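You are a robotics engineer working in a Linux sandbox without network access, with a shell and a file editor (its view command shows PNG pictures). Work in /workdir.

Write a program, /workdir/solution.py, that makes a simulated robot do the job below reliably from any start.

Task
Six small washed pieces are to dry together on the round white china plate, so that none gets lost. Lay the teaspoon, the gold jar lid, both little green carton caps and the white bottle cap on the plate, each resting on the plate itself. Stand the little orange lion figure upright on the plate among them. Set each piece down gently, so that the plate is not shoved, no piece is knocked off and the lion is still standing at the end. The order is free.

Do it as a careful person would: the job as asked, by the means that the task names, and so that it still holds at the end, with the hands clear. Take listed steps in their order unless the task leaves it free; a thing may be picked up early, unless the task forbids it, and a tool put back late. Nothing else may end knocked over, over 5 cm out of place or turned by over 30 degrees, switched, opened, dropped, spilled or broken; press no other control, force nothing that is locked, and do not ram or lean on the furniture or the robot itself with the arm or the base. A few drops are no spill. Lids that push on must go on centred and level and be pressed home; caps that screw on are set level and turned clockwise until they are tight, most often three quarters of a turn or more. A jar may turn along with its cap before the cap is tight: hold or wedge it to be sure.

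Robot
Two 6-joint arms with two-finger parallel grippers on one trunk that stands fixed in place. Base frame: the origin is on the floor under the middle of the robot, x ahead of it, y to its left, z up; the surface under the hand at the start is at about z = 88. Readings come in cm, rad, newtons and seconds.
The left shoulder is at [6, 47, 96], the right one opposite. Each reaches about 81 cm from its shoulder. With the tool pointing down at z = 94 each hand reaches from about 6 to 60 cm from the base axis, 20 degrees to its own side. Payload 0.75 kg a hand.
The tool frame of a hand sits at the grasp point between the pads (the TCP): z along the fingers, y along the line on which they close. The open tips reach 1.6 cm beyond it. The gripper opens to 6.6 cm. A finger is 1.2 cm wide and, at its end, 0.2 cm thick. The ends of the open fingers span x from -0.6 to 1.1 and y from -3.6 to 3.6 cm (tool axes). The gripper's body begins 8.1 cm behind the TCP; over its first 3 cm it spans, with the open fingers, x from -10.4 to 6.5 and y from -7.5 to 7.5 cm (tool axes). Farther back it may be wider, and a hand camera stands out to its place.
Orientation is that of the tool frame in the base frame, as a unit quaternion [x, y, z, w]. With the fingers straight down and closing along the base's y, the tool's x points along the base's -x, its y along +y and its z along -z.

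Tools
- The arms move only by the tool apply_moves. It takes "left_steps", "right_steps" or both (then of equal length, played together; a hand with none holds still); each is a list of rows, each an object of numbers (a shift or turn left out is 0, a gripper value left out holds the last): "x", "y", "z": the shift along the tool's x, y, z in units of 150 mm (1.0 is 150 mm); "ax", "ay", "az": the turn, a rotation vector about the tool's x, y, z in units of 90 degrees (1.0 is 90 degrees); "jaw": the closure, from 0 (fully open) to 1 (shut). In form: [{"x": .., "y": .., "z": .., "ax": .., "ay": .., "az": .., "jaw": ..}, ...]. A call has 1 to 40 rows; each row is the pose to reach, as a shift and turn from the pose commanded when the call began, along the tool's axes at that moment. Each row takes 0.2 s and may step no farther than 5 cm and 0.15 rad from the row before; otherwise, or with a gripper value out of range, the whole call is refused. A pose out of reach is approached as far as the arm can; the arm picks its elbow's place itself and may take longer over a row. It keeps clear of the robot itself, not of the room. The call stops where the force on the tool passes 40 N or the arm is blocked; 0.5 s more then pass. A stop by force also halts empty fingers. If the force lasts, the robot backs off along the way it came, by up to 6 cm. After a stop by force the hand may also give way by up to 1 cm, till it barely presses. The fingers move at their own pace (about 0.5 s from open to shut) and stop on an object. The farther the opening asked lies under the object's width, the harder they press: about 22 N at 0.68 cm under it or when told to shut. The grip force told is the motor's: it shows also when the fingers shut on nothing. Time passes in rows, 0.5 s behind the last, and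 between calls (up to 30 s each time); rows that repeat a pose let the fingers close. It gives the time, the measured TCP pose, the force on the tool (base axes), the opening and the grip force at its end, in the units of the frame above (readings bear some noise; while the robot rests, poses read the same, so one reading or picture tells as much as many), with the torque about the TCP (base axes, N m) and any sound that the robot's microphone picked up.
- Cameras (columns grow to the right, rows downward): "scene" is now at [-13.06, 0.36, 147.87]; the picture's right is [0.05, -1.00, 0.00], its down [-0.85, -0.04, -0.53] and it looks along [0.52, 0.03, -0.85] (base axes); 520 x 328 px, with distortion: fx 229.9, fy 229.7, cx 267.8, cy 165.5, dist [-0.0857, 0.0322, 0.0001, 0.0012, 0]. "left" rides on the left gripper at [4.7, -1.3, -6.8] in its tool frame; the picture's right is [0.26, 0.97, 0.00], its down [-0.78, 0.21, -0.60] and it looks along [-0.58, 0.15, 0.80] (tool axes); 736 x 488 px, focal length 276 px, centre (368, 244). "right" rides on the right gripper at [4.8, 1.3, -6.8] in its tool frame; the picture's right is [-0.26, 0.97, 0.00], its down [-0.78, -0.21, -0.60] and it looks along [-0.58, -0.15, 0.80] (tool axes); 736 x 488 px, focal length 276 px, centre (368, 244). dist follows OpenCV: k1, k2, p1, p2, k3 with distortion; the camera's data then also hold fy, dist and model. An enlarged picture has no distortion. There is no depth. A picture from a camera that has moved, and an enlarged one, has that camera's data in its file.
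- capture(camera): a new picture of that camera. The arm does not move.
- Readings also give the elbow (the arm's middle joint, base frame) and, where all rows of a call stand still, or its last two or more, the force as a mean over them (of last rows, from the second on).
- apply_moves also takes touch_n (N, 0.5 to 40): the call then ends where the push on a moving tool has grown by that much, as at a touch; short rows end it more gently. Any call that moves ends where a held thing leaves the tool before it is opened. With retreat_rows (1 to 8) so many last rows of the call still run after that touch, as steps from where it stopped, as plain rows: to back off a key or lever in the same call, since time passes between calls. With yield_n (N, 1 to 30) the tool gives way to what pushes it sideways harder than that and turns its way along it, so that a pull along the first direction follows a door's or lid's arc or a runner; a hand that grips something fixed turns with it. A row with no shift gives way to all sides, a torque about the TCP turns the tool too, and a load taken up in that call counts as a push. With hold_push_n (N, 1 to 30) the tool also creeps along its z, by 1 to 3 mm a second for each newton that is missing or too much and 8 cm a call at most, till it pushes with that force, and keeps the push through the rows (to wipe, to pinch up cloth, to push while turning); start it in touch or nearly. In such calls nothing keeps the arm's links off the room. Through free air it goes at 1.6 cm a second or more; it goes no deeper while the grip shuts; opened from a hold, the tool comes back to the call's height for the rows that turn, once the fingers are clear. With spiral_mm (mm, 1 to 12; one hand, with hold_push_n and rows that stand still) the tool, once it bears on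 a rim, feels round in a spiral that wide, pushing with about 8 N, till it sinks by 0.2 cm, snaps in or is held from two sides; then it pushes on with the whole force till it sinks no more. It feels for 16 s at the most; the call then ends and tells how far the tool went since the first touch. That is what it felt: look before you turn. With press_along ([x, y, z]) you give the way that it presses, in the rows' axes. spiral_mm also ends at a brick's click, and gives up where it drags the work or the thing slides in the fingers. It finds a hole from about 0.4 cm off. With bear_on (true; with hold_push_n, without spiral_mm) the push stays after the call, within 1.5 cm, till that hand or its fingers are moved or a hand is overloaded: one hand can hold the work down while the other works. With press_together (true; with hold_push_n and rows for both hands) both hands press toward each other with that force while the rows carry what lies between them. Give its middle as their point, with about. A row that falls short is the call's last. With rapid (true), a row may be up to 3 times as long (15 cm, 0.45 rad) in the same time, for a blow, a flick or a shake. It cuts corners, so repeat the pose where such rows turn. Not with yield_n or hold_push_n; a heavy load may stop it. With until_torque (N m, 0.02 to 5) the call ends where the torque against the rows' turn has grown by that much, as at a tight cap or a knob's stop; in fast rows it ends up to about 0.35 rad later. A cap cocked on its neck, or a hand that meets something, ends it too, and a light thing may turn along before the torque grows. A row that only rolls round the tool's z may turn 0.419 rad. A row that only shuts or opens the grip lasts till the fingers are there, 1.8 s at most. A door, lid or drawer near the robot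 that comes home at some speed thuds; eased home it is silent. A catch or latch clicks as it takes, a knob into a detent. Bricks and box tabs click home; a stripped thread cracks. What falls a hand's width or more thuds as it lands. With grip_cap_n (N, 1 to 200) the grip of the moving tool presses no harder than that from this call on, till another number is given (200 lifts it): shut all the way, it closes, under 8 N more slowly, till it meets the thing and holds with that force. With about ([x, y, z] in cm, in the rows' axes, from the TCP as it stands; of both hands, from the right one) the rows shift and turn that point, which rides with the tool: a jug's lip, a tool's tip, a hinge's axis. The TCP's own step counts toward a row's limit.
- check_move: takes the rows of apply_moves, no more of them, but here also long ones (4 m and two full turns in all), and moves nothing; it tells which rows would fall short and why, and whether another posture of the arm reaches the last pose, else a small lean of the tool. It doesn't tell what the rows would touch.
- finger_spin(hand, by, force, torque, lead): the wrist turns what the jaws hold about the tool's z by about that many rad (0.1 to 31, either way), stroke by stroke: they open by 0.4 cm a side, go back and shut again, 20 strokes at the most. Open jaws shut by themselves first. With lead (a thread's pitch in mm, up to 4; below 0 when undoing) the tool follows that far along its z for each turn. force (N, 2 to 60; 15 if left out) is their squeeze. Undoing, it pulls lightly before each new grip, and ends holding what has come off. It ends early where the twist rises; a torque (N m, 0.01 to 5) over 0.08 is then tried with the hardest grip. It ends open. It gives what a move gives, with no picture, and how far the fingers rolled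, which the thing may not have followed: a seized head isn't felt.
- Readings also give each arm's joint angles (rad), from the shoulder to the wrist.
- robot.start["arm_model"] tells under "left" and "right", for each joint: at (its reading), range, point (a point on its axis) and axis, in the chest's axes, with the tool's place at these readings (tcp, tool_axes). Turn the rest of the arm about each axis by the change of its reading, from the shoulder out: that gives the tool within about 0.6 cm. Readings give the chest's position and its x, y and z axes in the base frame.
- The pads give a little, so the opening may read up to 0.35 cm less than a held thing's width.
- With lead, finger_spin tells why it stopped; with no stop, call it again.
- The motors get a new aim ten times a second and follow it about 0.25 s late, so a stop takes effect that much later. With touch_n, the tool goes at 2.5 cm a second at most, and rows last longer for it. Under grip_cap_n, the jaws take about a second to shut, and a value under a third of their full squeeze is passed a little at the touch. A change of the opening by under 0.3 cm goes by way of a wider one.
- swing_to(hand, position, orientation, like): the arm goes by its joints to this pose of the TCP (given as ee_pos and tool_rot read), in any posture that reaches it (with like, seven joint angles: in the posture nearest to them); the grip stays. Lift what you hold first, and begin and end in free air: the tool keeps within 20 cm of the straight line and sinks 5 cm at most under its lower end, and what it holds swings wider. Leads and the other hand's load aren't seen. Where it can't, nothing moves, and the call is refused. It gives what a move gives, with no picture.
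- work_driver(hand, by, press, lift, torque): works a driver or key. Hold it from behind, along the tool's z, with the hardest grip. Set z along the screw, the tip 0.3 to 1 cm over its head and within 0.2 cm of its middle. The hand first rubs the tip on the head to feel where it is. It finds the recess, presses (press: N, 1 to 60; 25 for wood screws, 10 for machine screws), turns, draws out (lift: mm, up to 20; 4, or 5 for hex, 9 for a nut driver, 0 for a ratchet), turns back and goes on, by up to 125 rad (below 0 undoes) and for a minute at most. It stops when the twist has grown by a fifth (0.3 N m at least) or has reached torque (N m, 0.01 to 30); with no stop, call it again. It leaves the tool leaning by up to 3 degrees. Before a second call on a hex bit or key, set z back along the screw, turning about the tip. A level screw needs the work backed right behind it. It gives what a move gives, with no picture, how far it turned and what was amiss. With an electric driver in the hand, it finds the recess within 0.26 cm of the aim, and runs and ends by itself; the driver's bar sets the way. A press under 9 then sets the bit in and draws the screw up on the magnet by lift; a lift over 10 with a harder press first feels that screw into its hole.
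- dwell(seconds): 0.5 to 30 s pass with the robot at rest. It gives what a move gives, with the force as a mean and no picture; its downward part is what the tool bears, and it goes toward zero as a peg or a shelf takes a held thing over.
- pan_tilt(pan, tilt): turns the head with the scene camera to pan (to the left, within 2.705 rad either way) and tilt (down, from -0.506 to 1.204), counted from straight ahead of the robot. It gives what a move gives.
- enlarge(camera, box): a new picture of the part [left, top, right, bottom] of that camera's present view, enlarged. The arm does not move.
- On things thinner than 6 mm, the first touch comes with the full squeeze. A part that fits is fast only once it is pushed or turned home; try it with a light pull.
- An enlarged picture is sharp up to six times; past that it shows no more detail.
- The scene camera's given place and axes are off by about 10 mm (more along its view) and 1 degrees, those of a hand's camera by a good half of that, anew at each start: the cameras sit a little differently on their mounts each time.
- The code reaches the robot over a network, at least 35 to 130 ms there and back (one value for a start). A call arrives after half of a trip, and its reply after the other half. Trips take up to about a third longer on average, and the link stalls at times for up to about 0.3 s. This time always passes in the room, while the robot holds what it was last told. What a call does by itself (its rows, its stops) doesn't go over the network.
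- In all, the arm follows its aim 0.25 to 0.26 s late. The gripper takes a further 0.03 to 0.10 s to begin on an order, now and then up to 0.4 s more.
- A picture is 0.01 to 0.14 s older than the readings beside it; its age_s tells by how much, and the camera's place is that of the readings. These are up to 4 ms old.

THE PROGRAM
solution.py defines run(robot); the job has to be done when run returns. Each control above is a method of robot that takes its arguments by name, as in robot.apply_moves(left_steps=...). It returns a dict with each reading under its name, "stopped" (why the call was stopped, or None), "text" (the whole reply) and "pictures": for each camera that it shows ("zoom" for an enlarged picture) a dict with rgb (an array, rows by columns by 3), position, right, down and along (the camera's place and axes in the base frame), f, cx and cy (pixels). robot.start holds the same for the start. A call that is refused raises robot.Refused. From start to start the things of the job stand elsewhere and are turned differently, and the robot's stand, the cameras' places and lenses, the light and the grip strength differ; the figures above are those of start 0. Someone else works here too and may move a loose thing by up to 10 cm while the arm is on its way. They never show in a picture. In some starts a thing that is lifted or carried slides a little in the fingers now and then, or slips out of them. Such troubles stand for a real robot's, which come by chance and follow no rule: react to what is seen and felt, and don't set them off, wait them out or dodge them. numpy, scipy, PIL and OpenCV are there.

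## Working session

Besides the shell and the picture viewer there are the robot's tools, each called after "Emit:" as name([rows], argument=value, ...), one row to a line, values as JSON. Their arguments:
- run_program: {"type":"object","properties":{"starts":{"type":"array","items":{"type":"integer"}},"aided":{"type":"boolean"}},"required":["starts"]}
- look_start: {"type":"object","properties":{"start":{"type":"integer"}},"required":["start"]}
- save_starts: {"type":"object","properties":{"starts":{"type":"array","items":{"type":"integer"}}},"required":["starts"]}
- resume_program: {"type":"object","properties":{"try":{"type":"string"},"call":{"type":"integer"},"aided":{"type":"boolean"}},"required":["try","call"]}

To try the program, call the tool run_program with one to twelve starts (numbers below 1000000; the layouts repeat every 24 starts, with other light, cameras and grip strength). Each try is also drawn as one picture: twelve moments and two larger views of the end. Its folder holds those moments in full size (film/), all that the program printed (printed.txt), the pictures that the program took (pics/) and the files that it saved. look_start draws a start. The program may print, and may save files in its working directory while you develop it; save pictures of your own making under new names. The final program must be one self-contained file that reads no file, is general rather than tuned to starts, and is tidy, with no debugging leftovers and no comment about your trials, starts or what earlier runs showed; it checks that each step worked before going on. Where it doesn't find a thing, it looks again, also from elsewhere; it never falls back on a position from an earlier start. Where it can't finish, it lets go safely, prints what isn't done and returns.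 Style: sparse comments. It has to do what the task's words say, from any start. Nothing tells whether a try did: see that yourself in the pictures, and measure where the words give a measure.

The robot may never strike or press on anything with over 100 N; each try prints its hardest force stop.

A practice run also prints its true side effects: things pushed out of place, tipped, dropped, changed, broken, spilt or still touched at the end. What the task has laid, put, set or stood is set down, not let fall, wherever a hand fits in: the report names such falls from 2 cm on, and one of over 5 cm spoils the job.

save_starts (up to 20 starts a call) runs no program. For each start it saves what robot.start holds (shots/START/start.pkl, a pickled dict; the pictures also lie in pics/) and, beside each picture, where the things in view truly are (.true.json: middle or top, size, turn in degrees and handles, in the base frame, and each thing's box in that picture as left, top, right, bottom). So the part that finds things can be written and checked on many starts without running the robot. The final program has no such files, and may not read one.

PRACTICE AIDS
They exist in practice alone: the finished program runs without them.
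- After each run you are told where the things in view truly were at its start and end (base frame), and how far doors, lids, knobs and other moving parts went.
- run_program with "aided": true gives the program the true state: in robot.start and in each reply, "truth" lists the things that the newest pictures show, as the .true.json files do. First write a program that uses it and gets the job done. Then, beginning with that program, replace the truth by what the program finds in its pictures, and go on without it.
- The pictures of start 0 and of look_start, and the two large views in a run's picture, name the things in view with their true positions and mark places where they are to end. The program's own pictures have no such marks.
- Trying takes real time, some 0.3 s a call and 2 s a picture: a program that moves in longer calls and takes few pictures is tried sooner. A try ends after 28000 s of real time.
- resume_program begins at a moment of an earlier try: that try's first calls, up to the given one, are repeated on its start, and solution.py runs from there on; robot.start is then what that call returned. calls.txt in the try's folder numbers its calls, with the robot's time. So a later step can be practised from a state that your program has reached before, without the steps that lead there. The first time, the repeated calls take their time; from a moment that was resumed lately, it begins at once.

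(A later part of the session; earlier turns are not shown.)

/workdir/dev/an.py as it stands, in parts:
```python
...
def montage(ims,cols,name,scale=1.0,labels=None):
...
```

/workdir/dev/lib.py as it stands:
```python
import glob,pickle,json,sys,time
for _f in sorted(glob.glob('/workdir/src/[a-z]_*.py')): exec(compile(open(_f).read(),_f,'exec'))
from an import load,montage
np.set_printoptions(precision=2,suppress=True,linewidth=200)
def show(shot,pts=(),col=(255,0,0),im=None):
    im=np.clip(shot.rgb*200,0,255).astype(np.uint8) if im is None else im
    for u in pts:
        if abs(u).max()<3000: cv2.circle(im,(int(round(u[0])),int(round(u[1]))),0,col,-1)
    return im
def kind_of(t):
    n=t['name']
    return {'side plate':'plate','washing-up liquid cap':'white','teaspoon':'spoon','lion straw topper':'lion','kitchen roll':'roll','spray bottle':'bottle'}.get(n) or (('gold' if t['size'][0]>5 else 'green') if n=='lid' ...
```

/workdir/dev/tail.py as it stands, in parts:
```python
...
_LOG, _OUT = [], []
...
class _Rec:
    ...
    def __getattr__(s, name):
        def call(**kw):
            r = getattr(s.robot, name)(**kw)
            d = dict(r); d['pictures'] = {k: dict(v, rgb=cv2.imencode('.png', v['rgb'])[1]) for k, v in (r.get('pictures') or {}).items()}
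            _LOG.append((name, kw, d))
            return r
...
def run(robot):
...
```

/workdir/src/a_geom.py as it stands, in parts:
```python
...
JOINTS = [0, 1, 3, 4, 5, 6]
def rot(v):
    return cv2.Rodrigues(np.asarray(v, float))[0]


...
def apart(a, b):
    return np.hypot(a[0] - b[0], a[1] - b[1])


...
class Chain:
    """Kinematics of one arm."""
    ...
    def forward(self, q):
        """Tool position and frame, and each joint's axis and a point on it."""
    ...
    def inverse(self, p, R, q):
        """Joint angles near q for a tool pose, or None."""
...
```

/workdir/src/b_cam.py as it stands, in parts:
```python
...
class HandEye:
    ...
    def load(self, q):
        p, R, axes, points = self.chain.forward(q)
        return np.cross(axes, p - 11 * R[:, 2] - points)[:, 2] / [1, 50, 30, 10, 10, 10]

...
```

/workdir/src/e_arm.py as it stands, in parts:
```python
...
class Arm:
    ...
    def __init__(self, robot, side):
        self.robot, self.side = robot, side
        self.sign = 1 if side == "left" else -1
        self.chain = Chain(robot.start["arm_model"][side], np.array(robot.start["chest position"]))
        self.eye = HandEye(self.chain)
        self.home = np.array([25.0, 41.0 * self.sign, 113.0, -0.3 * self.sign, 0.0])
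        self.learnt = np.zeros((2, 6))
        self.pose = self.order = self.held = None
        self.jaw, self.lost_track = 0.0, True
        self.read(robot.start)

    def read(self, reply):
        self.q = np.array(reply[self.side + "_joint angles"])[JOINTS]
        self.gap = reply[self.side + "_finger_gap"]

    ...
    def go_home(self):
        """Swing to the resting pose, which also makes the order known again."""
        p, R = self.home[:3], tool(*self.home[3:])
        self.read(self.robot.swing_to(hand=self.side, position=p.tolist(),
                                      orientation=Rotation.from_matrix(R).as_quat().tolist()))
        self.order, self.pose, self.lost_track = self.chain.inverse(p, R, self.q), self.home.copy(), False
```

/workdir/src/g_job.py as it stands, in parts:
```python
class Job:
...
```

```bash
cd /workdir; grep -v glide runs/008_start7/dev.txt | cut -c1-330 | head -75; echo; grep glide runs/008_start7/dev.txt | sed -n 17,32p | cut -c1-120
```

```text
  8 survey <plate 50.34,0.83,88.00 yaw-0 tilt0 s0.48> <kitch 63.75,25.25,88.00 yaw0 tilt0 s0.92> <spray 65.15,-22.65,88.00 yaw90 tilt0 s0.00> <gold 50.28,-21.64,88.00 yaw0 tilt0 s0.94> <teasp 34.40,-30.00,88.00 yaw20 tilt0 s1.00> <green 39.43,15.77,88.00 yaw-0 tilt0 s1.00> <green 40.50,-19.71,88.00 yaw-0 tilt0 s1.00> <white 30.6
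 42 survey <plate 50.34,0.83,88.00 yaw-0 tilt0 s0.47> <kitch 63.75,25.25,88.00 yaw0 tilt0 s0.92> <spray 65.15,-22.65,88.00 yaw90 tilt0 s0.00> <gold 50.28,-21.64,88.00 yaw0 tilt0 s0.94> <teasp 34.40,-30.00,88.00 yaw20 tilt0 s1.00> <green 39.43,15.76,88.00 yaw-0 tilt0 s1.00> <green 40.50,-19.71,88.00 yaw-0 tilt0 s1.00> <white 30.6
 42 calibrated <plate 50.34,0.83,88.00 yaw-0 tilt0 s0.47> <kitch 63.75,25.25,88.00 yaw0 tilt0 s0.92> <spray 65.15,-22.65,88.00 yaw90 tilt0 s0.00> <gold 50.28,-21.64,88.00 yaw0 tilt0 s0.94> <teasp 34.40,-30.00,88.00 yaw20 tilt0 s1.00> <green 39.43,15.76,88.00 yaw-0 tilt0 s1.00> <green 40.50,-19.71,88.00 yaw-0 tilt0 s1.00> <white 
 42 plan right <gold 50.46,-21.73,88.00 yaw0 tilt0 s0.96> -> <gold 46.76,-0.57,89.26 yaw30 tilt0 s0.00> twist 0.00 lean 0.40 gap 6.6 cost 0.80
 44 sight <gold 50.46,-21.73,88.00 yaw0 tilt0 s0.96> <gold 50.46,-21.77,88.00 yaw-0 tilt0 s0.81>
 46 sight <gold 50.46,-21.77,88.00 yaw-0 tilt0 s0.81> <gold 50.47,-21.76,88.00 yaw-0 tilt0 s0.86>
 48 sink right 0.35 89.96 -0.04
 48 grasp [ 0.02 -0.    0.04] [ 50.25 -21.88  90.     0.52   0.4 ]
 49 gap 6.00
 52 load <gold 46.77,-0.50,91.28 yaw19 tilt0 s0.00> <gold 46.72,-0.57,91.40 yaw19 tilt1 s0.94>
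 52 plate <plate 50.26,0.98,88.00 yaw0 tilt0 s1.00> <plate 50.29,0.99,88.00 yaw0 tilt0 s0.73>
 55 sink right 0.17 91.33 -0.31
 56 sink right 0.34 91.31 -0.16
 57 sink right 0.51 91.21 -0.09
 58 sink right 0.68 91.14 0.01
 58 put True [-0.09 -0.05 -0.02] <gold 46.85,-0.53,89.29 yaw19 tilt1 s0.00> <plate 50.26,0.98,88.00 yaw0 tilt0 s1.00>
 66 survey <plate 50.25,0.98,88.00 yaw0 tilt0 s1.00> <kitch 65.25,26.25,88.00 yaw0 tilt0 s0.93> <spray 65.76,-22.83,88.00 yaw90 tilt0 s0.00> <gold 46.78,-0.27,88.90 yaw0 tilt0 s0.88> <teasp 33.80,-30.40,88.00 yaw20 tilt0 s1.00> <green 39.31,16.26,88.00 yaw0 tilt0 s1.00> <green 40.43,-19.79,88.00 yaw0 tilt0 s1.00> <white 30.32,12
 66 plan right <teasp 33.80,-30.40,88.00 yaw20 tilt0 s1.00> -> <teasp 52.68,-2.34,89.50 yaw34 tilt0 s0.00> twist -0.19 lean 0.50 gap 2.6 cost 1.18
 68 sight <teasp 33.80,-30.40,88.00 yaw20 tilt0 s1.00> <teasp 34.84,-30.23,88.00 yaw21 tilt0 s0.61>
 70 sight <teasp 34.84,-30.23,88.00 yaw21 tilt0 s0.61> <teasp 34.83,-30.25,88.00 yaw21 tilt0 s0.55>
 72 sink right 0.36 89.92 -0.07
 72 grasp [0.04 0.03 0.07] [ 33.98 -30.58  89.99   0.37   0.5 ]
 73 gap 0.52
 76 load <teasp 52.62,-2.40,90.86 yaw40 tilt1 s0.00> <teasp 52.69,-2.45,90.60 yaw39 tilt4 s0.76>
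 76 plate <plate 50.25,0.98,88.00 yaw0 tilt0 s1.00> <plate 50.25,0.98,88.00 yaw0 tilt0 s0.00>
 79 sink right 0.17 91.89 -0.01
 80 sink right 0.34 91.76 0.03
 81 sink right 0.51 91.45 -0.11
 82 sink right 0.68 91.36 -0.03
 83 sink right 0.85 91.15 -0.07
 84 sink right 1.02 90.98 -0.07
 84 put False [-0.1   0.02  0.82] <teasp 52.77,-2.35,88.74 yaw40 tilt2 s0.00> <plate 50.25,0.98,88.00 yaw0 tilt0 s1.00>
 92 survey <plate 50.25,0.98,88.00 yaw0 tilt0 s1.00> <kitch 65.25,26.25,88.00 yaw0 tilt0 s0.93> <spray 65.76,-22.83,88.00 yaw90 tilt0 s0.00> <gold 46.78,-0.27,88.90 yaw0 tilt0 s0.88> <teasp 51.64,-2.37,88.90 yaw40 tilt0 s1.00> <green 39.31,16.25,88.00 yaw-0 tilt0 s1.00> <green 40.43,-19.79,88.00 yaw0 tilt0 s1.00> <white 30.32,12
 92 plan left <green 39.31,16.25,88.00 yaw-0 tilt0 s1.00> -> <green 45.88,5.47,89.44 yaw-21 tilt0 s0.00> twist -0.30 lean 0.15 gap 4.6 cost 0.36
 94 sight <green 39.31,16.25,88.00 yaw-0 tilt0 s1.00> <green 39.24,16.24,88.00 yaw0 tilt0 s0.95>
 96 sight <green 39.24,16.24,88.00 yaw0 tilt0 s0.95> <green 39.22,16.21,88.00 yaw0 tilt0 s0.96>
 98 sink left 0.15 89.87 -0.07
 98 grasp [ 0.07 -0.01  0.07] [39.21 16.22 89.94 -1.05  0.15]
 99 gap 2.61
102 load <green 45.99,5.68,91.35 yaw-3 tilt0 s0.00> <green 45.98,5.68,91.36 yaw-3 tilt1 s0.98>
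102 plate <plate 50.25,0.98,88.00 yaw0 tilt0 s1.00> <plate 50.25,0.94,88.00 yaw-0 tilt0 s0.82>
105 sink left 0.17 91.34 0.19
106 sink left 0.34 91.15 0.17
107 sink left 0.51 91.15 0.34
107 put True [-0.1   0.09  0.06] <green 45.99,5.37,89.38 yaw14 tilt1 s0.00> <plate 50.25,0.98,88.00 yaw0 tilt0 s1.00>
115 survey <plate 50.24,0.98,88.00 yaw0 tilt0 s1.00> <kitch 65.25,26.25,88.00 yaw0 tilt0 s0.93> <spray 65.76,-22.83,88.00 yaw90 tilt0 s0.00> <gold 46.78,-0.27,88.90 yaw0 tilt0 s0.86> <teasp 51.64,-2.37,88.90 yaw40 tilt0 s1.00> <green 45.75,5.35,89.17 yaw0 tilt0 s1.00> <green 40.43,-19.79,88.00 yaw0 tilt0 s1.00> <white 30.32,12.2
115 plan right <green 40.43,-19.79,88.00 yaw0 tilt0 s1.00> -> <green 44.61,-4.66,89.83 yaw-41 tilt0 s0.00> twist 0.00 lean 0.15 gap 4.6 cost 1.86
117 sight <green 40.43,-19.79,88.00 yaw0 tilt0 s1.00> <green 40.45,-19.77,88.00 yaw-0 tilt0 s0.98>
119 sight <green 40.45,-19.77,88.00 yaw-0 tilt0 s0.98> <green 40.44,-19.76,88.00 yaw-0 tilt0 s0.99>
121 sink right 0.46 90.00 0.06
121 grasp [-0.01  0.   -0.06] [ 40.43 -19.77  89.94   0.67   0.15]
122 gap 2.61
125 load <green 44.71,-4.63,92.42 yaw43 tilt0 s0.00> <green 44.71,-4.64,92.55 yaw43 tilt1 s0.97>
125 plate <plate 50.24,0.98,88.00 yaw0 tilt0 s1.00> <plate 50.29,0.97,88.00 yaw-0 tilt0 s0.80>
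128 sink right 0.17 91.54 -0.03
129 sink right 0.34 91.40 -0.00
130 sink right 0.51 91.25 0.02
131 sink right 0.68 91.26 0.20
132 sink right 0.85 90.99 0.10
132 put False [-0.07  0.07  0.52] <green 44.69,-4.73,89.31 yaw9 tilt0 s0.00> <plate 50.24,0.98,88.00 yaw0 tilt0 s1.00>
140 survey <plate 50.24,0.97,88.00 yaw0 tilt0 s1.00> <kitch 65.25,26.25,88.00 yaw0 tilt0 s0.93> <spray 65.76,-22.83,88.00 yaw90 tilt0 s0.00> <gold 46.79,-0.24,88.90 yaw0 tilt0 s0.84> <teasp 51.44,-2.37,88.90 yaw40 tilt0 s1.00> <green 45.76,5.33,89.15 yaw0 tilt0 s1.00> <green 44.68,-4.32,89.45 yaw-0 tilt0 s0.68> <white 30.32,12.2
140 plan left <white 30.32,12.20,88.00 yaw-0 tilt0 s1.00> -> <white 49.35,8.02,89.73 yaw6 tilt0 s0.00> twist 0.00 lean 0.30 gap 5.4 cost 0.84
142 sight <white 30.32,12.20,88.00 yaw-0 tilt0 s1.00> <white 30.32,12.15,88.00 yaw0 tilt0 s0.89>
145 sight <white 30.32,12.15,88.00 yaw0 tilt0 s0.89> <white 30.32,12.16,88.00 yaw0 tilt0 s0.37>
153 survey <plate 50.24,0.97,88.00 yaw0 tilt0 s1.00> <kitch 65.25,26.25,88.00 yaw0 tilt0 s0.93> <spray 65.76,-22.83,88.00 yaw90 tilt0 s0.00> <gold 46.79,-0.24,88.90 yaw0 tilt0 s0.86> <teasp 51.44,-2.37,88.90 yaw40 tilt0 s1.00> <green 45.77,5.33,89.15 yaw0 tilt0 s1.00> <green 44.69,-4.33,89.46 yaw0 tilt0 s0.61> <white 30.33,12.20
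153 plan left <white 30.33,12.20,88.00 yaw-0 tilt0 s1.00> -> <white 49.36,8.03,89.73 yaw30 tilt0 s0.00> twist 0.00 lean 0.30 gap 5.4 cost 0.84
155 sight <white 30.33,12.20,88.00 yaw-0 tilt0 s1.00> <white 30.18,12.28,88.00 yaw-0 tilt0 s0.36>
162 survey <plate 50.24,0.97,88.00 yaw0 tilt0 s1.00> <kitch 65.25,26.25,88.00 yaw0 tilt0 s0.93> <spray 65.76,-22.83,88.00 yaw90 tilt0 s0.00> <gold 46.80,-0.23,88.90 yaw0 tilt0 s0.84> <teasp 51.44,-2.37,88.90 yaw40 tilt0 s1.00> <green 45.77,5.34,89.15 yaw0 tilt0 s1.00> <green 44.68,-4.32,89.45 yaw-0 tilt0 s0.68> <white 30.32,12.2
162 plan left <white 30.32,12.20,88.00 yaw-0 tilt0 s1.00> -> <white 49.36,8.03,89.73 yaw25 tilt0 s0.00> twist 0.00 lean 0.30 gap 5.4 cost 0.84
164 sight <white 30.32,12.20,88.00 yaw-0 tilt0 s1.00> <white 30.18,12.32,88.00 yaw-0 tilt0 s0.38>
171 survey <plate 50.24,0.97,88.00 yaw0 tilt0 s1.00> <kitch 65.25,26.25,88.00 yaw0 tilt0 s0.93> <spray 65.76,-22.83,88.00 yaw90 tilt0 s0.00> <gold 46.79,-0.24,88.90 yaw0 tilt0 s0.86> <teasp 51.44,-2.37,88.90 yaw40 tilt0 s1.00> <green 45.77,5.34,89.15 yaw0 tilt0 s1.00> <green 44.68,-4.33,89.46 yaw0 tilt0 s0.65> <white 30.32,12.20
171 plan left <white 30.32,12.20,88.00 yaw-0 tilt0 s1.00> -> <white 49.36,8.03,89.73 yaw30 tilt0 s0.00> twist 0.00 lean 0.30 gap 5.4 cost 0.84
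173 sight <white 30.32,12.20,88.00 yaw-0 tilt0 s1.00> <white 30.30,12.18,88.00 yaw-0 tilt0 s0.89>
176 sight <white 30.30,12.18,88.00 yaw-0 tilt0 s0.89> <white 30.30,12.14,88.00 yaw-0 tilt0 s0.37>
184 survey <plate 50.24,0.97,88.00 yaw0 tilt0 s1.00> <kitch 65.25,26.25,88.00 yaw0 tilt0 s0.93> <spray 65.76,-22.83,88.00 yaw90 tilt0 s0.00> <gold 46.80,-0.24,88.90 yaw0 tilt0 s0.86> <teasp 51.44,-2.37,88.90 yaw40 tilt0 s1.00> <green 45.77,5.33,89.15 yaw0 tilt0 s1.00> <green 44.68,-4.31,89.45 yaw-0 tilt0 s0.68> <white 30.32,12.2

 43 glide right [0.07 0.05 0.15] [-1.13  0.39  3.81  3.05 -0.98 -3.2 ] [[ 1.17  0.84  0.    6.3   4.43  7.51] [ 1.89  6.
 45 glide right [0.03 0.03 0.07] [-0.38  1.24 -0.46  0.7   2.52 -6.3 ] [[  1.17   2.09  -0.46   7.     4.43   1.21] [  1
 47 glide right [ 0.04  0.01 -0.  ] [ 0.51 -0.75  0.76 -1.23  1.32  5.54] [[ 1.69  1.34  0.3   5.77  4.43  6.75] [ 1.89 
 50 glide right [-0.14  0.14  0.  ] [-2.49  0.76 -0.6  -4.25 -1.88  4.56] [[ 1.69  1.34  0.3   1.52  2.55 11.32] [ 1.89 
 51 glide right [-0.06 -0.02  0.12] [ -1.34   8.63 -13.15   2.86  11.06  -2.72] [[  0.35   9.97   0.3    4.38  12.55   8
 53 glide right [ 0.02 -0.04  0.01] [ 1.57  1.08 -1.76 -3.09  0.93 -0.84] [[  1.92   9.97  -1.46   1.29  12.55   7.75] [
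 54 glide right [-0.18  0.15 -0.19] [ -5.43  -7.48   9.43   5.92 -10.69  -6.85] [[  1.92   2.49   7.97   7.21  12.55   0
 61 glide right [-0.09 -0.08 -0.14] [ 0.57 -1.24 -0.28 -3.1  -6.24  2.2 ] [[  1.92   2.49   7.69   4.11   6.31   3.11] [
 62 glide right [ 0.   -0.07 -0.09] [ 0.83 -3.46 -0.71  2.59 -3.43  0.41] [[  1.92   2.49   6.98   6.7    2.88   3.52] [
 67 glide right [-0.01  0.11 -0.27] [ -4.31  -5.65  -5.47   5.44  10.51 -10.39] [[ -2.39  -3.16   1.51  12.14  12.88  -6
 69 glide right [-0.01 -0.03 -0.03] [-0.64 -0.73 -0.27  3.93 -1.01  0.97] [[ -2.39  -3.89   1.25  15.    11.87  -5.51] [
 71 glide right [-0.02 -0.04 -0.01] [ 1.28  0.37 -0.01 -3.66 -1.89  5.24] [[ -2.39  -3.52   1.24  11.34   9.98  -0.28] [
 74 glide right [0.25 0.13 0.4 ] [ 3.3   2.16 10.97 -8.64 -4.45  4.37] [[  0.91  -3.52   1.24   2.7    5.53   4.09] [ -1
 75 glide right [-0.03  0.1   0.57] [-2.67  7.81  1.93  4.53 -0.93  1.61] [[ -1.76   4.29   1.24   7.23   4.6    5.71] [
 77 glide right [-0.02  0.06  0.01] [ 1.49 -2.73  5.77 -8.34 -4.23  5.04] [[ -1.76   1.56   1.24  -1.12   0.37  10.74] [
 78 glide right [0.25 0.06 0.23] [ 1.49  1.18  2.12  2.08  9.5  -2.88] [[-1.76  2.73  3.35  0.97  9.87  7.86] [-1.5   6.
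```

```bash
cd /workdir; grep -v -e glide -e sink runs/008_start9/dev.txt | cut -c1-430 | head -26; cat runs/008_start9/calls.txt | sed -n 50,56p | cut -c1-200
```

```text
  8 survey <plate 37.83,5.85,88.00 yaw0 tilt0 s0.58> <kitch 60.25,36.00,88.00 yaw0 tilt0 s0.92> <spray 61.69,-11.57,88.00 yaw90 tilt0 s0.00> <spray 15.45,43.23,88.00 yaw90 tilt0 s0.00> <gold 46.99,-10.96,88.00 yaw-0 tilt0 s0.94> <teasp 35.80,-19.60,88.00 yaw160 tilt0 s1.00> <green 35.84,26.53,88.00 yaw0 tilt0 s1.00> <green 37.21,-9.07,88.00 yaw-0 tilt0 s1.00> <white 27.10,22.58,88.00 yaw0 tilt0 s1.00> <lion 34.12,35.08,88.00 y
 42 survey <plate 37.83,5.85,88.00 yaw0 tilt0 s0.57> <kitch 60.25,36.00,88.00 yaw0 tilt0 s0.92> <spray 61.69,-11.57,88.00 yaw90 tilt0 s0.00> <spray 15.25,42.64,88.00 yaw90 tilt0 s0.00> <gold 47.00,-10.96,88.00 yaw-0 tilt0 s0.96> <teasp 35.80,-19.60,88.00 yaw160 tilt0 s1.00> <green 35.84,26.53,88.00 yaw0 tilt0 s1.00> <green 37.21,-9.07,88.00 yaw-0 tilt0 s1.00> <white 27.11,22.58,88.00 yaw0 tilt0 s1.00> <lion 34.11,35.08,88.00 y
 42 calibrated <plate 37.83,5.85,88.00 yaw0 tilt0 s0.57> <kitch 60.25,36.00,88.00 yaw0 tilt0 s0.92> <spray 61.69,-11.57,88.00 yaw90 tilt0 s0.00> <spray 15.25,42.64,88.00 yaw90 tilt0 s0.00> <gold 47.00,-10.96,88.00 yaw-0 tilt0 s0.96> <teasp 35.80,-19.60,88.00 yaw160 tilt0 s1.00> <green 35.84,26.53,88.00 yaw0 tilt0 s1.00> <green 37.21,-9.07,88.00 yaw-0 tilt0 s1.00> <white 27.11,22.58,88.00 yaw0 tilt0 s1.00> <lion 34.11,35.08,88.
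 42 plan right <gold 50.37,-12.16,88.00 yaw-0 tilt0 s0.96> -> <gold 39.88,-0.47,89.70 yaw-115 tilt0 s0.00> twist 0.00 lean 0.40 gap 6.6 cost 0.80
 44 sight <gold 50.37,-12.16,88.00 yaw-0 tilt0 s0.96> <gold 50.38,-12.15,88.00 yaw0 tilt0 s0.63>
 47 sight <gold 50.38,-12.15,88.00 yaw0 tilt0 s0.63> <gold 50.42,-12.18,88.00 yaw0 tilt0 s0.74>
 49 grasp [-0.14  0.13 -0.02] [ 50.22 -12.33  90.     0.67   0.4 ]
 50 gap 5.95
 53 load <gold 39.89,-0.44,91.62 yaw16 tilt0 s0.00> <gold 39.79,-0.52,91.70 yaw16 tilt1 s0.96>
 53 plate <plate 41.12,5.14,88.00 yaw0 tilt0 s1.00> <plate 40.70,4.60,88.00 yaw-0 tilt0 s0.00>
 63 put True [ 0.16 -0.09  0.8 ] <gold 39.71,-0.38,88.91 yaw16 tilt0 s0.00> <plate 41.12,5.14,88.00 yaw0 tilt0 s1.00>
 71 survey <plate 37.60,1.10,88.00 yaw0 tilt0 s1.00> <kitch 65.25,35.75,88.00 yaw0 tilt0 s0.94> <spray 65.79,-12.97,88.00 yaw90 tilt0 s0.00> <spray 18.74,42.20,88.00 yaw90 tilt0 s0.00> <gold 39.55,-0.28,88.90 yaw-0 tilt0 s0.96> <teasp 39.00,-20.80,88.00 yaw160 tilt0 s1.00> <green 39.49,25.93,88.00 yaw0 tilt0 s1.00> <green 40.34,-10.06,88.00 yaw0 tilt0 s0.78> <white 30.48,21.99,88.00 yaw-0 tilt0 s1.00> <lion 37.84,34.61,88.00 y
 71 plan right <teasp 39.00,-20.80,88.00 yaw160 tilt0 s1.00> -> <teasp 34.88,-3.14,89.66 yaw146 tilt0 s0.00> twist -1.02 lean 0.00 gap 2.6 cost 1.45
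 73 sight <teasp 39.00,-20.80,88.00 yaw160 tilt0 s1.00> <teasp 39.24,-20.96,88.00 yaw158 tilt0 s0.70>
 75 sight <teasp 39.24,-20.96,88.00 yaw158 tilt0 s0.70> <teasp 39.32,-20.99,88.00 yaw158 tilt0 s0.55>
 77 grasp [-0.11  0.07 -0.12] [ 39.92 -21.24  89.85   5.9    0.  ]
 78 gap 0.52
 81 load <teasp 34.78,-3.14,91.40 yaw140 tilt0 s0.00> <teasp 34.50,-3.16,91.31 yaw138 tilt7 s0.83>
 81 plate <plate 37.60,1.10,88.00 yaw0 tilt0 s1.00> <plate 37.62,1.00,88.00 yaw0 tilt0 s0.41>
 90 put False [-0.09  0.12  0.68] <teasp 34.98,-3.25,89.00 yaw140 tilt6 s0.00> <plate 37.60,1.10,88.00 yaw0 tilt0 s1.00>
 98 survey <plate 37.60,1.10,88.00 yaw0 tilt0 s1.00> <kitch 65.25,35.75,88.00 yaw0 tilt0 s0.94> <spray 65.79,-12.97,88.00 yaw90 tilt0 s0.00> <spray 18.75,42.40,88.00 yaw90 tilt0 s0.00> <gold 39.55,-0.27,88.90 yaw-0 tilt0 s0.94> <teasp 34.93,-2.96,88.90 yaw140 tilt0 s1.00> <green 39.50,25.94,88.00 yaw0 tilt0 s1.00> <green 40.34,-10.06,88.00 yaw0 tilt0 s0.78> <white 30.48,21.99,88.00 yaw-0 tilt0 s1.00> <lion 37.84,34.61,88.00 ya
 98 plan left <green 39.50,25.94,88.00 yaw0 tilt0 s1.00> -> <green 37.91,6.77,89.31 yaw31 tilt0 s0.00> twist 0.00 lean 0.00 gap 4.6 cost 0.00
105 survey <plate 37.60,1.10,88.00 yaw0 tilt0 s1.00> <kitch 65.25,35.75,88.00 yaw0 tilt0 s0.94> <spray 65.79,-12.97,88.00 yaw90 tilt0 s0.00> <spray 18.74,42.09,88.00 yaw90 tilt0 s0.00> <gold 39.55,-0.28,88.90 yaw-0 tilt0 s0.94> <teasp 34.93,-2.96,88.90 yaw140 tilt0 s1.00> <green 39.50,25.94,88.00 yaw0 tilt0 s1.00> <green 40.34,-10.06,88.00 yaw-0 tilt0 s0.78> <white 30.48,21.99,88.00 yaw-0 tilt0 s1.00> <lion 37.84,34.61,88.00 y
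105 plan left <green 39.50,25.94,88.00 yaw0 tilt0 s1.00> -> <green 37.91,6.77,89.31 yaw31 tilt0 s0.00> twist 0.00 lean 0.00 gap 4.6 cost 0.00
112 survey <plate 37.60,1.10,88.00 yaw0 tilt0 s1.00> <kitch 65.25,35.75,88.00 yaw0 tilt0 s0.94> <spray 65.79,-12.97,88.00 yaw90 tilt0 s0.00> <spray 18.74,42.09,88.00 yaw90 tilt0 s0.00> <gold 39.55,-0.28,88.90 yaw-0 tilt0 s0.94> <teasp 34.93,-2.96,88.90 yaw140 tilt0 s1.00> <green 39.50,25.94,88.00 yaw0 tilt0 s1.00> <green 40.33,-10.07,88.00 yaw0 tilt0 s0.78> <white 30.48,21.99,88.00 yaw-0 tilt0 s1.00> <lion 37.84,34.61,88.00 ya
112 plan left <green 39.50,25.94,88.00 yaw0 tilt0 s1.00> -> <green 37.91,6.77,89.31 yaw31 tilt0 s0.00> twist 0.00 lean 0.00 gap 4.6 cost 0.00
50 108.4 s apply_moves
51 110.7 s apply_moves
52 114.1 s apply_moves
53 114.2 s capture
54 115.5 s apply_moves
55 117.1 s apply_moves
56 118.2 s apply_moves
```

View /workdir/runs/008_start9/film.png

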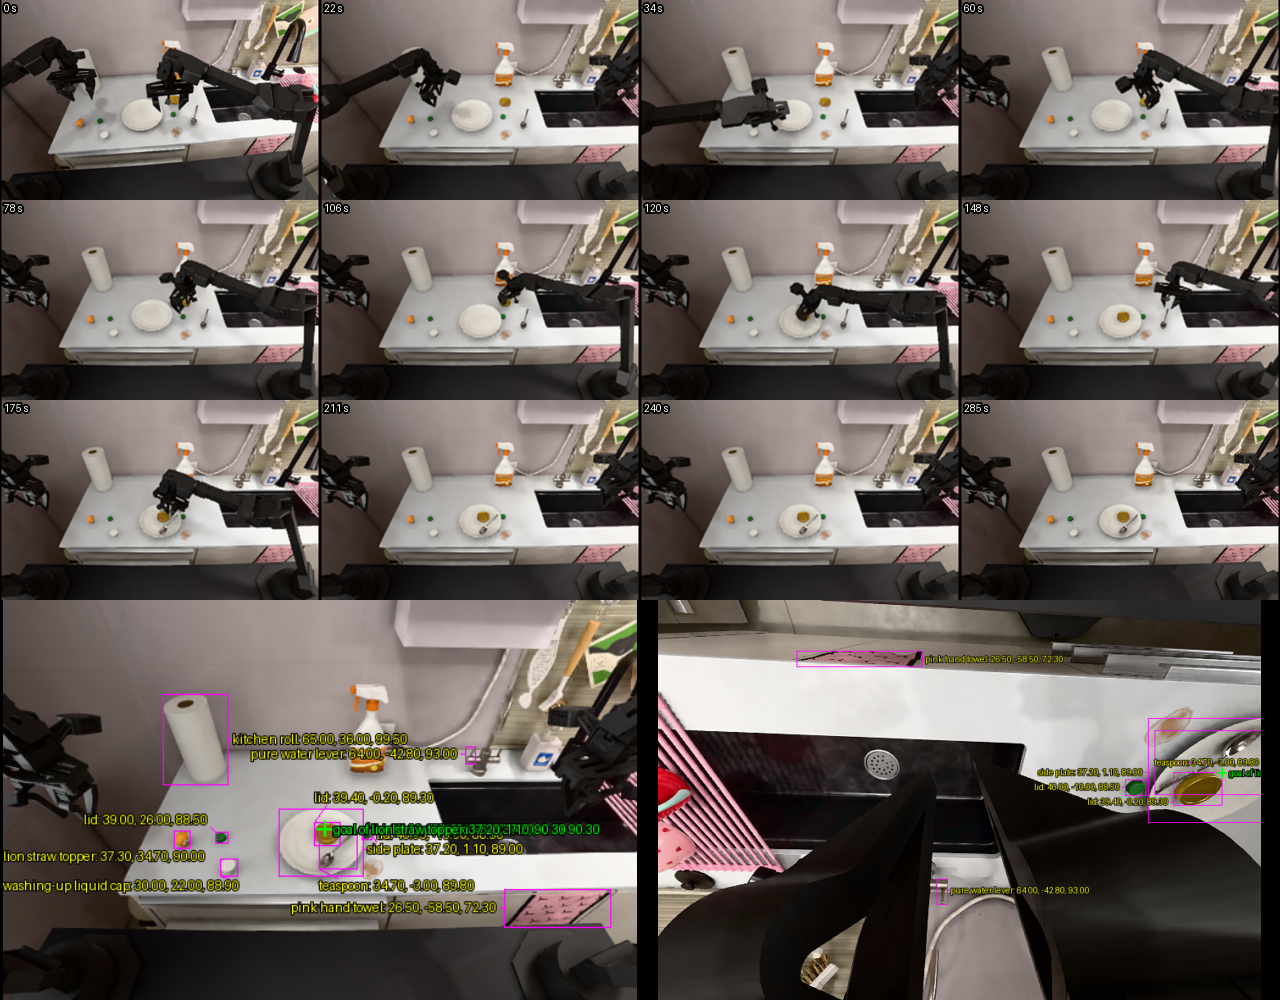

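```bash
cd /workdir/dev; cat >> lib.py <<'E'
exec(open('/workdir/dev/tail.py').read().split('class _Rec')[0])
import tail_dummy if False else None
E
sed -i '$d' lib.py; cat >> lib.py <<'E'
cv2.setNumThreads(1)
def rec(run):
    st,L=pickle.load(open(glob.glob(f'/workdir/runs/{run}/log.pkl')[0],'rb'))
    return st,L
def pic_of(d):
    k,v=list(d['pictures'].items())[0]; return dict(v,rgb=cv2.imdecode(v['rgb'],1))
class End(BaseException): pass
class Fake:
    Refused=RuntimeError
    def __init__(s,run,stop=None):
        s.start,s.L=rec(run); s.i=0; s.stop=stop or len(s.L)
    def __getattr__(s,name):
        def call(**kw):
            if s.i>=s.stop: raise End
            n,k,d=s.L[s.i]; s.i+=1; _LOG.append(0)
            if n!=name: print('diverged at',s.i,n,name); raise End
            return dict(d,pictures={k:dict(v,rgb=cv2.imdecode(v['rgb'],1)) for k,v in d['pictures'].items()})
        return call
def replay(run,stop=None):
    _LOG.clear(); _OUT.clear(); j=Job(Fake(run,stop))
    try: j.run()
    except End: pass
    return j
def lags(run):
    st,L=rec(run); out=[]; ch={h:Chain(st['arm_model'][h],np.array(st['chest position'])) for h in('left','right')}; cmd={}; last={}
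    for i,(n,kw,d) in enumerate(L):
        if n=='swing_to':
            h=kw['hand']; cmd[h]=np.array(kw['position']),Rotation.from_quat(kw['orientation']).as_matrix(); last[h]=np.array(d[h+'_joint angles'])[JOINTS]
        if n=='apply_moves':
            h='left' if 'left_steps' in kw else 'right'; rows=kw[h+'_steps']; r=rows[-1]; p,R=cmd[h]; q=np.array(d[h+'_joint angles'])[JOINTS]
            o0=ch[h].inverse(p,R,last[h]); cmd[h]=p+R@np.array([r['x'],r['y'],r['z']])*15,R@rot(np.array([r['ax'],r['ay'],r['az']])*np.pi/2)
            o=ch[h].inverse(*cmd[h],q); out.append((i+1,h,len(rows),q-last[h],o-o0,q-o,apart(ch[h].forward(q)[3][4],ch[h].shoulder),d)); last[h]=q
    return out
E
cat > t12.py <<'E'
from lib import *
for run in('008_start7','008_start9'):
    st,L=rec(run); T=[d['truth'] for n,k,d in L if d.get('truth')][-2]
    pl=[t for t in T if kind_of(t)=='plate'][0]
    for t in T:
        if kind_of(t) in('gold','green','spoon','white'): print(kind_of(t),'r %.1f'%apart(t['centre'],pl['centre']),t['centre'][2],t['foot_top_z'],t['tilt'])
np.set_printoptions(precision=0,formatter={'float':'{:4.0f}'.format})
for i,h,n,dq,do,lag,d,r in lags('008_start7'):
    if 42<i<134: print(i,h[0],'%2d'%n,'dq',np.clip(dq*1e3,-99,99),'lag',lag*1e3,'d%.0f'%d,'fz',r[h+'_ft_force'][2])
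E
python t12.py
```

```text
spoon r 3.8 89.6 [88.1, 91.0] 13
gold r 3.4 89.3 [88.6, 90.0] 0
green r 6.1 89.4 [88.5, 90.2] 9
green r 7.4 89.6 [88.5, 90.8] 20
white r 22.9 88.9 [88.0, 89.8] 0
spoon r 4.8 89.8 [88.6, 91.1] 6
gold r 2.6 89.3 [88.6, 90.0] 0
green r 25.0 88.5 [88.0, 89.1] 0
green r 11.4 88.5 [88.0, 89.1] 0
white r 22.1 88.9 [88.0, 89.8] 0
43 r 23 dq [  99   99  -99  -10  -99  -14] lag [  -3    4   15    2    4    0] d43 fz -1.2
45 r  8 dq [   0   58   99   -2  -99   -4] lag [   1    5   -2    3    7   -4] d43 fz 5.9
47 r  5 dq [   1   19   23   -2  -44   12] lag [  -2    4   -2    2    8    2] d43 fz 6.6
48 r  2 dq [   0    7    3    0   -9   -1] lag [   2    6   -3    1   10    6] d43 fz 5.8
49 r  2 dq [   0    0    0   -2   -1    1] lag [   2    6   -3   -1    9    7] d43 fz 5.8
50 r  8 dq [  -3  -45  -52   -1   94   -1] lag [   1   43   14   -2   -2    6] d43 fz -8.5
51 r 19 dq [  99   99  -99    7   99   -7] lag [  -4   14    1    0    9    4] d54 fz -2.4
53 r  3 dq [   3  -10   44   -6  -52    2] lag [  -2   53   -3   -3    9    3] d54 fz 1.1
54 r  5 dq [  -7   -2   33    9  -40   -6] lag [   0    6    6    3   -2   -4] d53 fz 5.5
55 r  2 dq [   6    9   -4   -9   10    7] lag [  -2    8   12    0   -3   -4] d54 fz -2.9
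56 r  2 dq [   0    3   -5   -1    2    4] lag [  -2   10    3   -1   13    0] d54 fz 1.2
57 r  2 dq [   0    2    0    0   -3    0] lag [  -2   10   -0   -1   15    0] d54 fz 2.0
58 r  2 dq [   0    2    0    0   -6    0] lag [  -2   11   -4   -1   13    0] d54 fz 4.0
59 r  1 dq [   0    0   -3   -2    0    0] lag [  -1   30    3    1    8   -4] d54 fz -3.1
60 r  2 dq [   1    0    0    2    6    0] lag [   0   30    3    3   14   -4] d54 fz -3.2
61 r  8 dq [  -1  -30  -99    1   99   -2] lag [   1   52    6    0    1   -2] d54 fz -2.2
62 r 32 dq [ -99  -99   99    6   99    5] lag [   2   20    5    3   -2   -1] d20 fz -1.7
67 r 15 dq [  99   99   99  -99  -99   99] lag [  -6   -2   -0    8    8  -12] d22 fz 8.0
69 r  8 dq [ -23   99   94  -42  -99   37] lag [   1   -2   -1   12    7  -11] d23 fz 6.7
71 r  5 dq [  -2   37   28  -28  -65   19] lag [   2   -2   -1    7    5   -5] d23 fz 7.1
72 r  2 dq [  -1    9    9   -9  -16    7] lag [   3   -2    2    4    2   -3] d23 fz 8.3
73 r  2 dq [  -4    0    0    4    0  -10] lag [  -1   -2    2    8    2  -13] d23 fz 5.6
74 r  8 dq [   7  -77  -53   55   99  -60] lag [  -3   25   11   -1    1   -1] d23 fz -11.7
75 r 27 dq [  99   99  -99   99   99  -99] lag [  -6    8   12    3   -0    1] d54 fz -3.3
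77 r  4 dq [   2   57  -99    2   99  -19] lag [  -2    5   18   -5   -5    6] d55 fz -3.4
78 r  5 dq [   0    7   24   10  -17   -7] lag [  -2    7    1   -3    5    3] d55 fz 5.2
79 r  2 dq [  -2    0    9    0  -20   -2] lag [   2    6    2   -1    6   -2] d55 fz 4.0
80 r  2 dq [  -2    0    5    0   -7   -2] lag [  -0    5    3   -1    4   -5] d55 fz 5.6
81 r  2 dq [   0    4    2    2   -3    0] lag [  -0    9    1    1    6   -5] d55 fz 6.0
82 r  2 dq [   0    2    0    0   -4    0] lag [  -0   10   -3    1    7   -5] d55 fz 5.1
83 r  2 dq [   0    0    7    0   -7    0] lag [  -0    9   -0    2    5   -5] d55 fz 6.7
84 r  2 dq [   0    3    0    0   -3    0] lag [  -0   11   -4    2    7   -5] d56 fz 5.3
85 r  1 dq [   0    2   -7    0    5    2] lag [  -2   31    3   -3   10    5] d56 fz -4.6
86 r  2 dq [   0    0   -2    0    5    0] lag [  -2   31    1   -3   15    5] d56 fz -4.2
87 r  8 dq [   4  -91  -24    0   99    2] lag [  -4   54    8    0    0    2] d54 fz -8.2
88 r 32 dq [ -99  -99   99   25   99  -55] lag [   1   18    9    3   -1    1] d20 fz -4.4
93 l 24 dq [  99   99  -99   59  -99  -99] lag [  -2    2   14    3    4   -1] d43 fz -0.9
95 l  8 dq [   1   56   99   -3  -99   -7] lag [   1    2   -2   -1    8   -0] d43 fz 6.5
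97 l  5 dq [   4   18   23    0  -44    0] lag [   1    4    3   -6    3    2] d43 fz 5.7
98 l  2 dq [  -2    5    0    5   -1    0] lag [   5    6    2   -6    7    4] d43 fz 3.5
99 l  2 dq [   0    2    0    0   -2    0] lag [   5    8    2   -6    5    4] d43 fz 4.8
100 l  8 dq [  -3  -46  -51    3   87   -3] lag [   2   39   17    0   -3   -4] d43 fz -9.9
101 l 12 dq [  62   99  -99  -15   99   33] lag [  -2    3   20   -2   -4    3] d55 fz -6.9
103 l  7 dq [  18   21  -21  -41   14   99] lag [  -2    7   17    1   -1   -0] d55 fz -5.7
104 l  5 dq [   2    0   42   -3  -37    1] lag [  -0   20   12   -0   -4   -3] d55 fz -2.6
105 l  2 dq [  -2    0    0    2   -9    2] lag [   1   15    7    1    2   -3] d55 fz 4.1
106 l  2 dq [   0    0    7    0  -12    0] lag [   1    9   10    1   -5   -3] d55 fz 6.4
107 l  2 dq [   0    0    0    0   -2    0] lag [   1    5    5    1   -2   -3] d55 fz 7.5
108 l  1 dq [   0    0    0    0    2    0] lag [  -0   28   15   -0   -2   -3] d55 fz -6.5
109 l  2 dq [   0    0    1    1    0    0] lag [  -0   28   16    1   -2   -3] d55 fz 1.2
110 l  8 dq [   0  -83  -36    0   99    2] lag [  -2   54    7    2    4   -1] d54 fz -9.9
111 l 28 dq [ -99  -99   99   -5   99    7] lag [   7   15    4   -1   -5   -1] d19 fz 2.3
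116 r 21 dq [  99   99  -99   -7  -99   -1] lag [  -4    1   15   -2    5    5] d41 fz -2.6
118 r  8 dq [   2   68   99    5  -99  -11] lag [  -2    3    3   -1   -1   -2] d41 fz 5.8
120 r  5 dq [   0   16   10    0  -19    9] lag [   3    5   -4   -0   11   -1] d41 fz 5.5
121 r  2 dq [  -2    3   11    0  -19   -2] lag [   2    5   -6    1   13   -1] d41 fz 6.7
122 r  2 dq [  -2    0    8    0  -14   -1] lag [   0    5    2    1   -1   -2] d41 fz 9.0
123 r  9 dq [   2  -50  -82    2   99    0] lag [  -3   39   13    3   -4   -2] d41 fz -9.1
124 r 15 dq [  99   99  -99   87   99  -99] lag [  -3   11    1    1    7    3] d55 fz -5.3
126 r 12 dq [  30  -12   62  -87  -60   99] lag [  -4    8    4    4    1   -5] d55 fz -0.5
127 r  5 dq [   3    4   34   -7  -26   12] lag [  -2    5    8   -1   -0   -0] d55 fz 5.8
128 r  2 dq [  -1    5   -2    3   -7   -2] lag [   4    6    7   -2    5    2] d55 fz 1.6
129 r  2 dq [  -2    0    5    0  -10    0] lag [   2    5    5   -2    1    2] d55 fz 9.1
130 r  2 dq [   0    0    5    0   -6    0] lag [   2    5    6   -2   -0    2] d55 fz 9.2
131 r  2 dq [   0    0    0    0   -3    0] lag [   2    4    2   -2    2    2] d55 fz 8.2
132 r  2 dq [   0    0    9    0   -7    0] lag [   2    3    6   -2   -0    2] d55 fz 8.0
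133 r  1 dq [   0    0   -2    2    2    0] lag [   0   28    4    1    2   -0] d55 fz 0.5
```

```bash
cd /workdir/dev; cat > t13.py <<'E'
from lib import *
st,L=rec('008_start7')
ims=[pic_of(L[i-1][2])['rgb'][:330,150:590] for i in (142,145,155,76,102,52)]
montage(ims,3,'m1.png')
E
python t13.py
```

```text
(no output)
```

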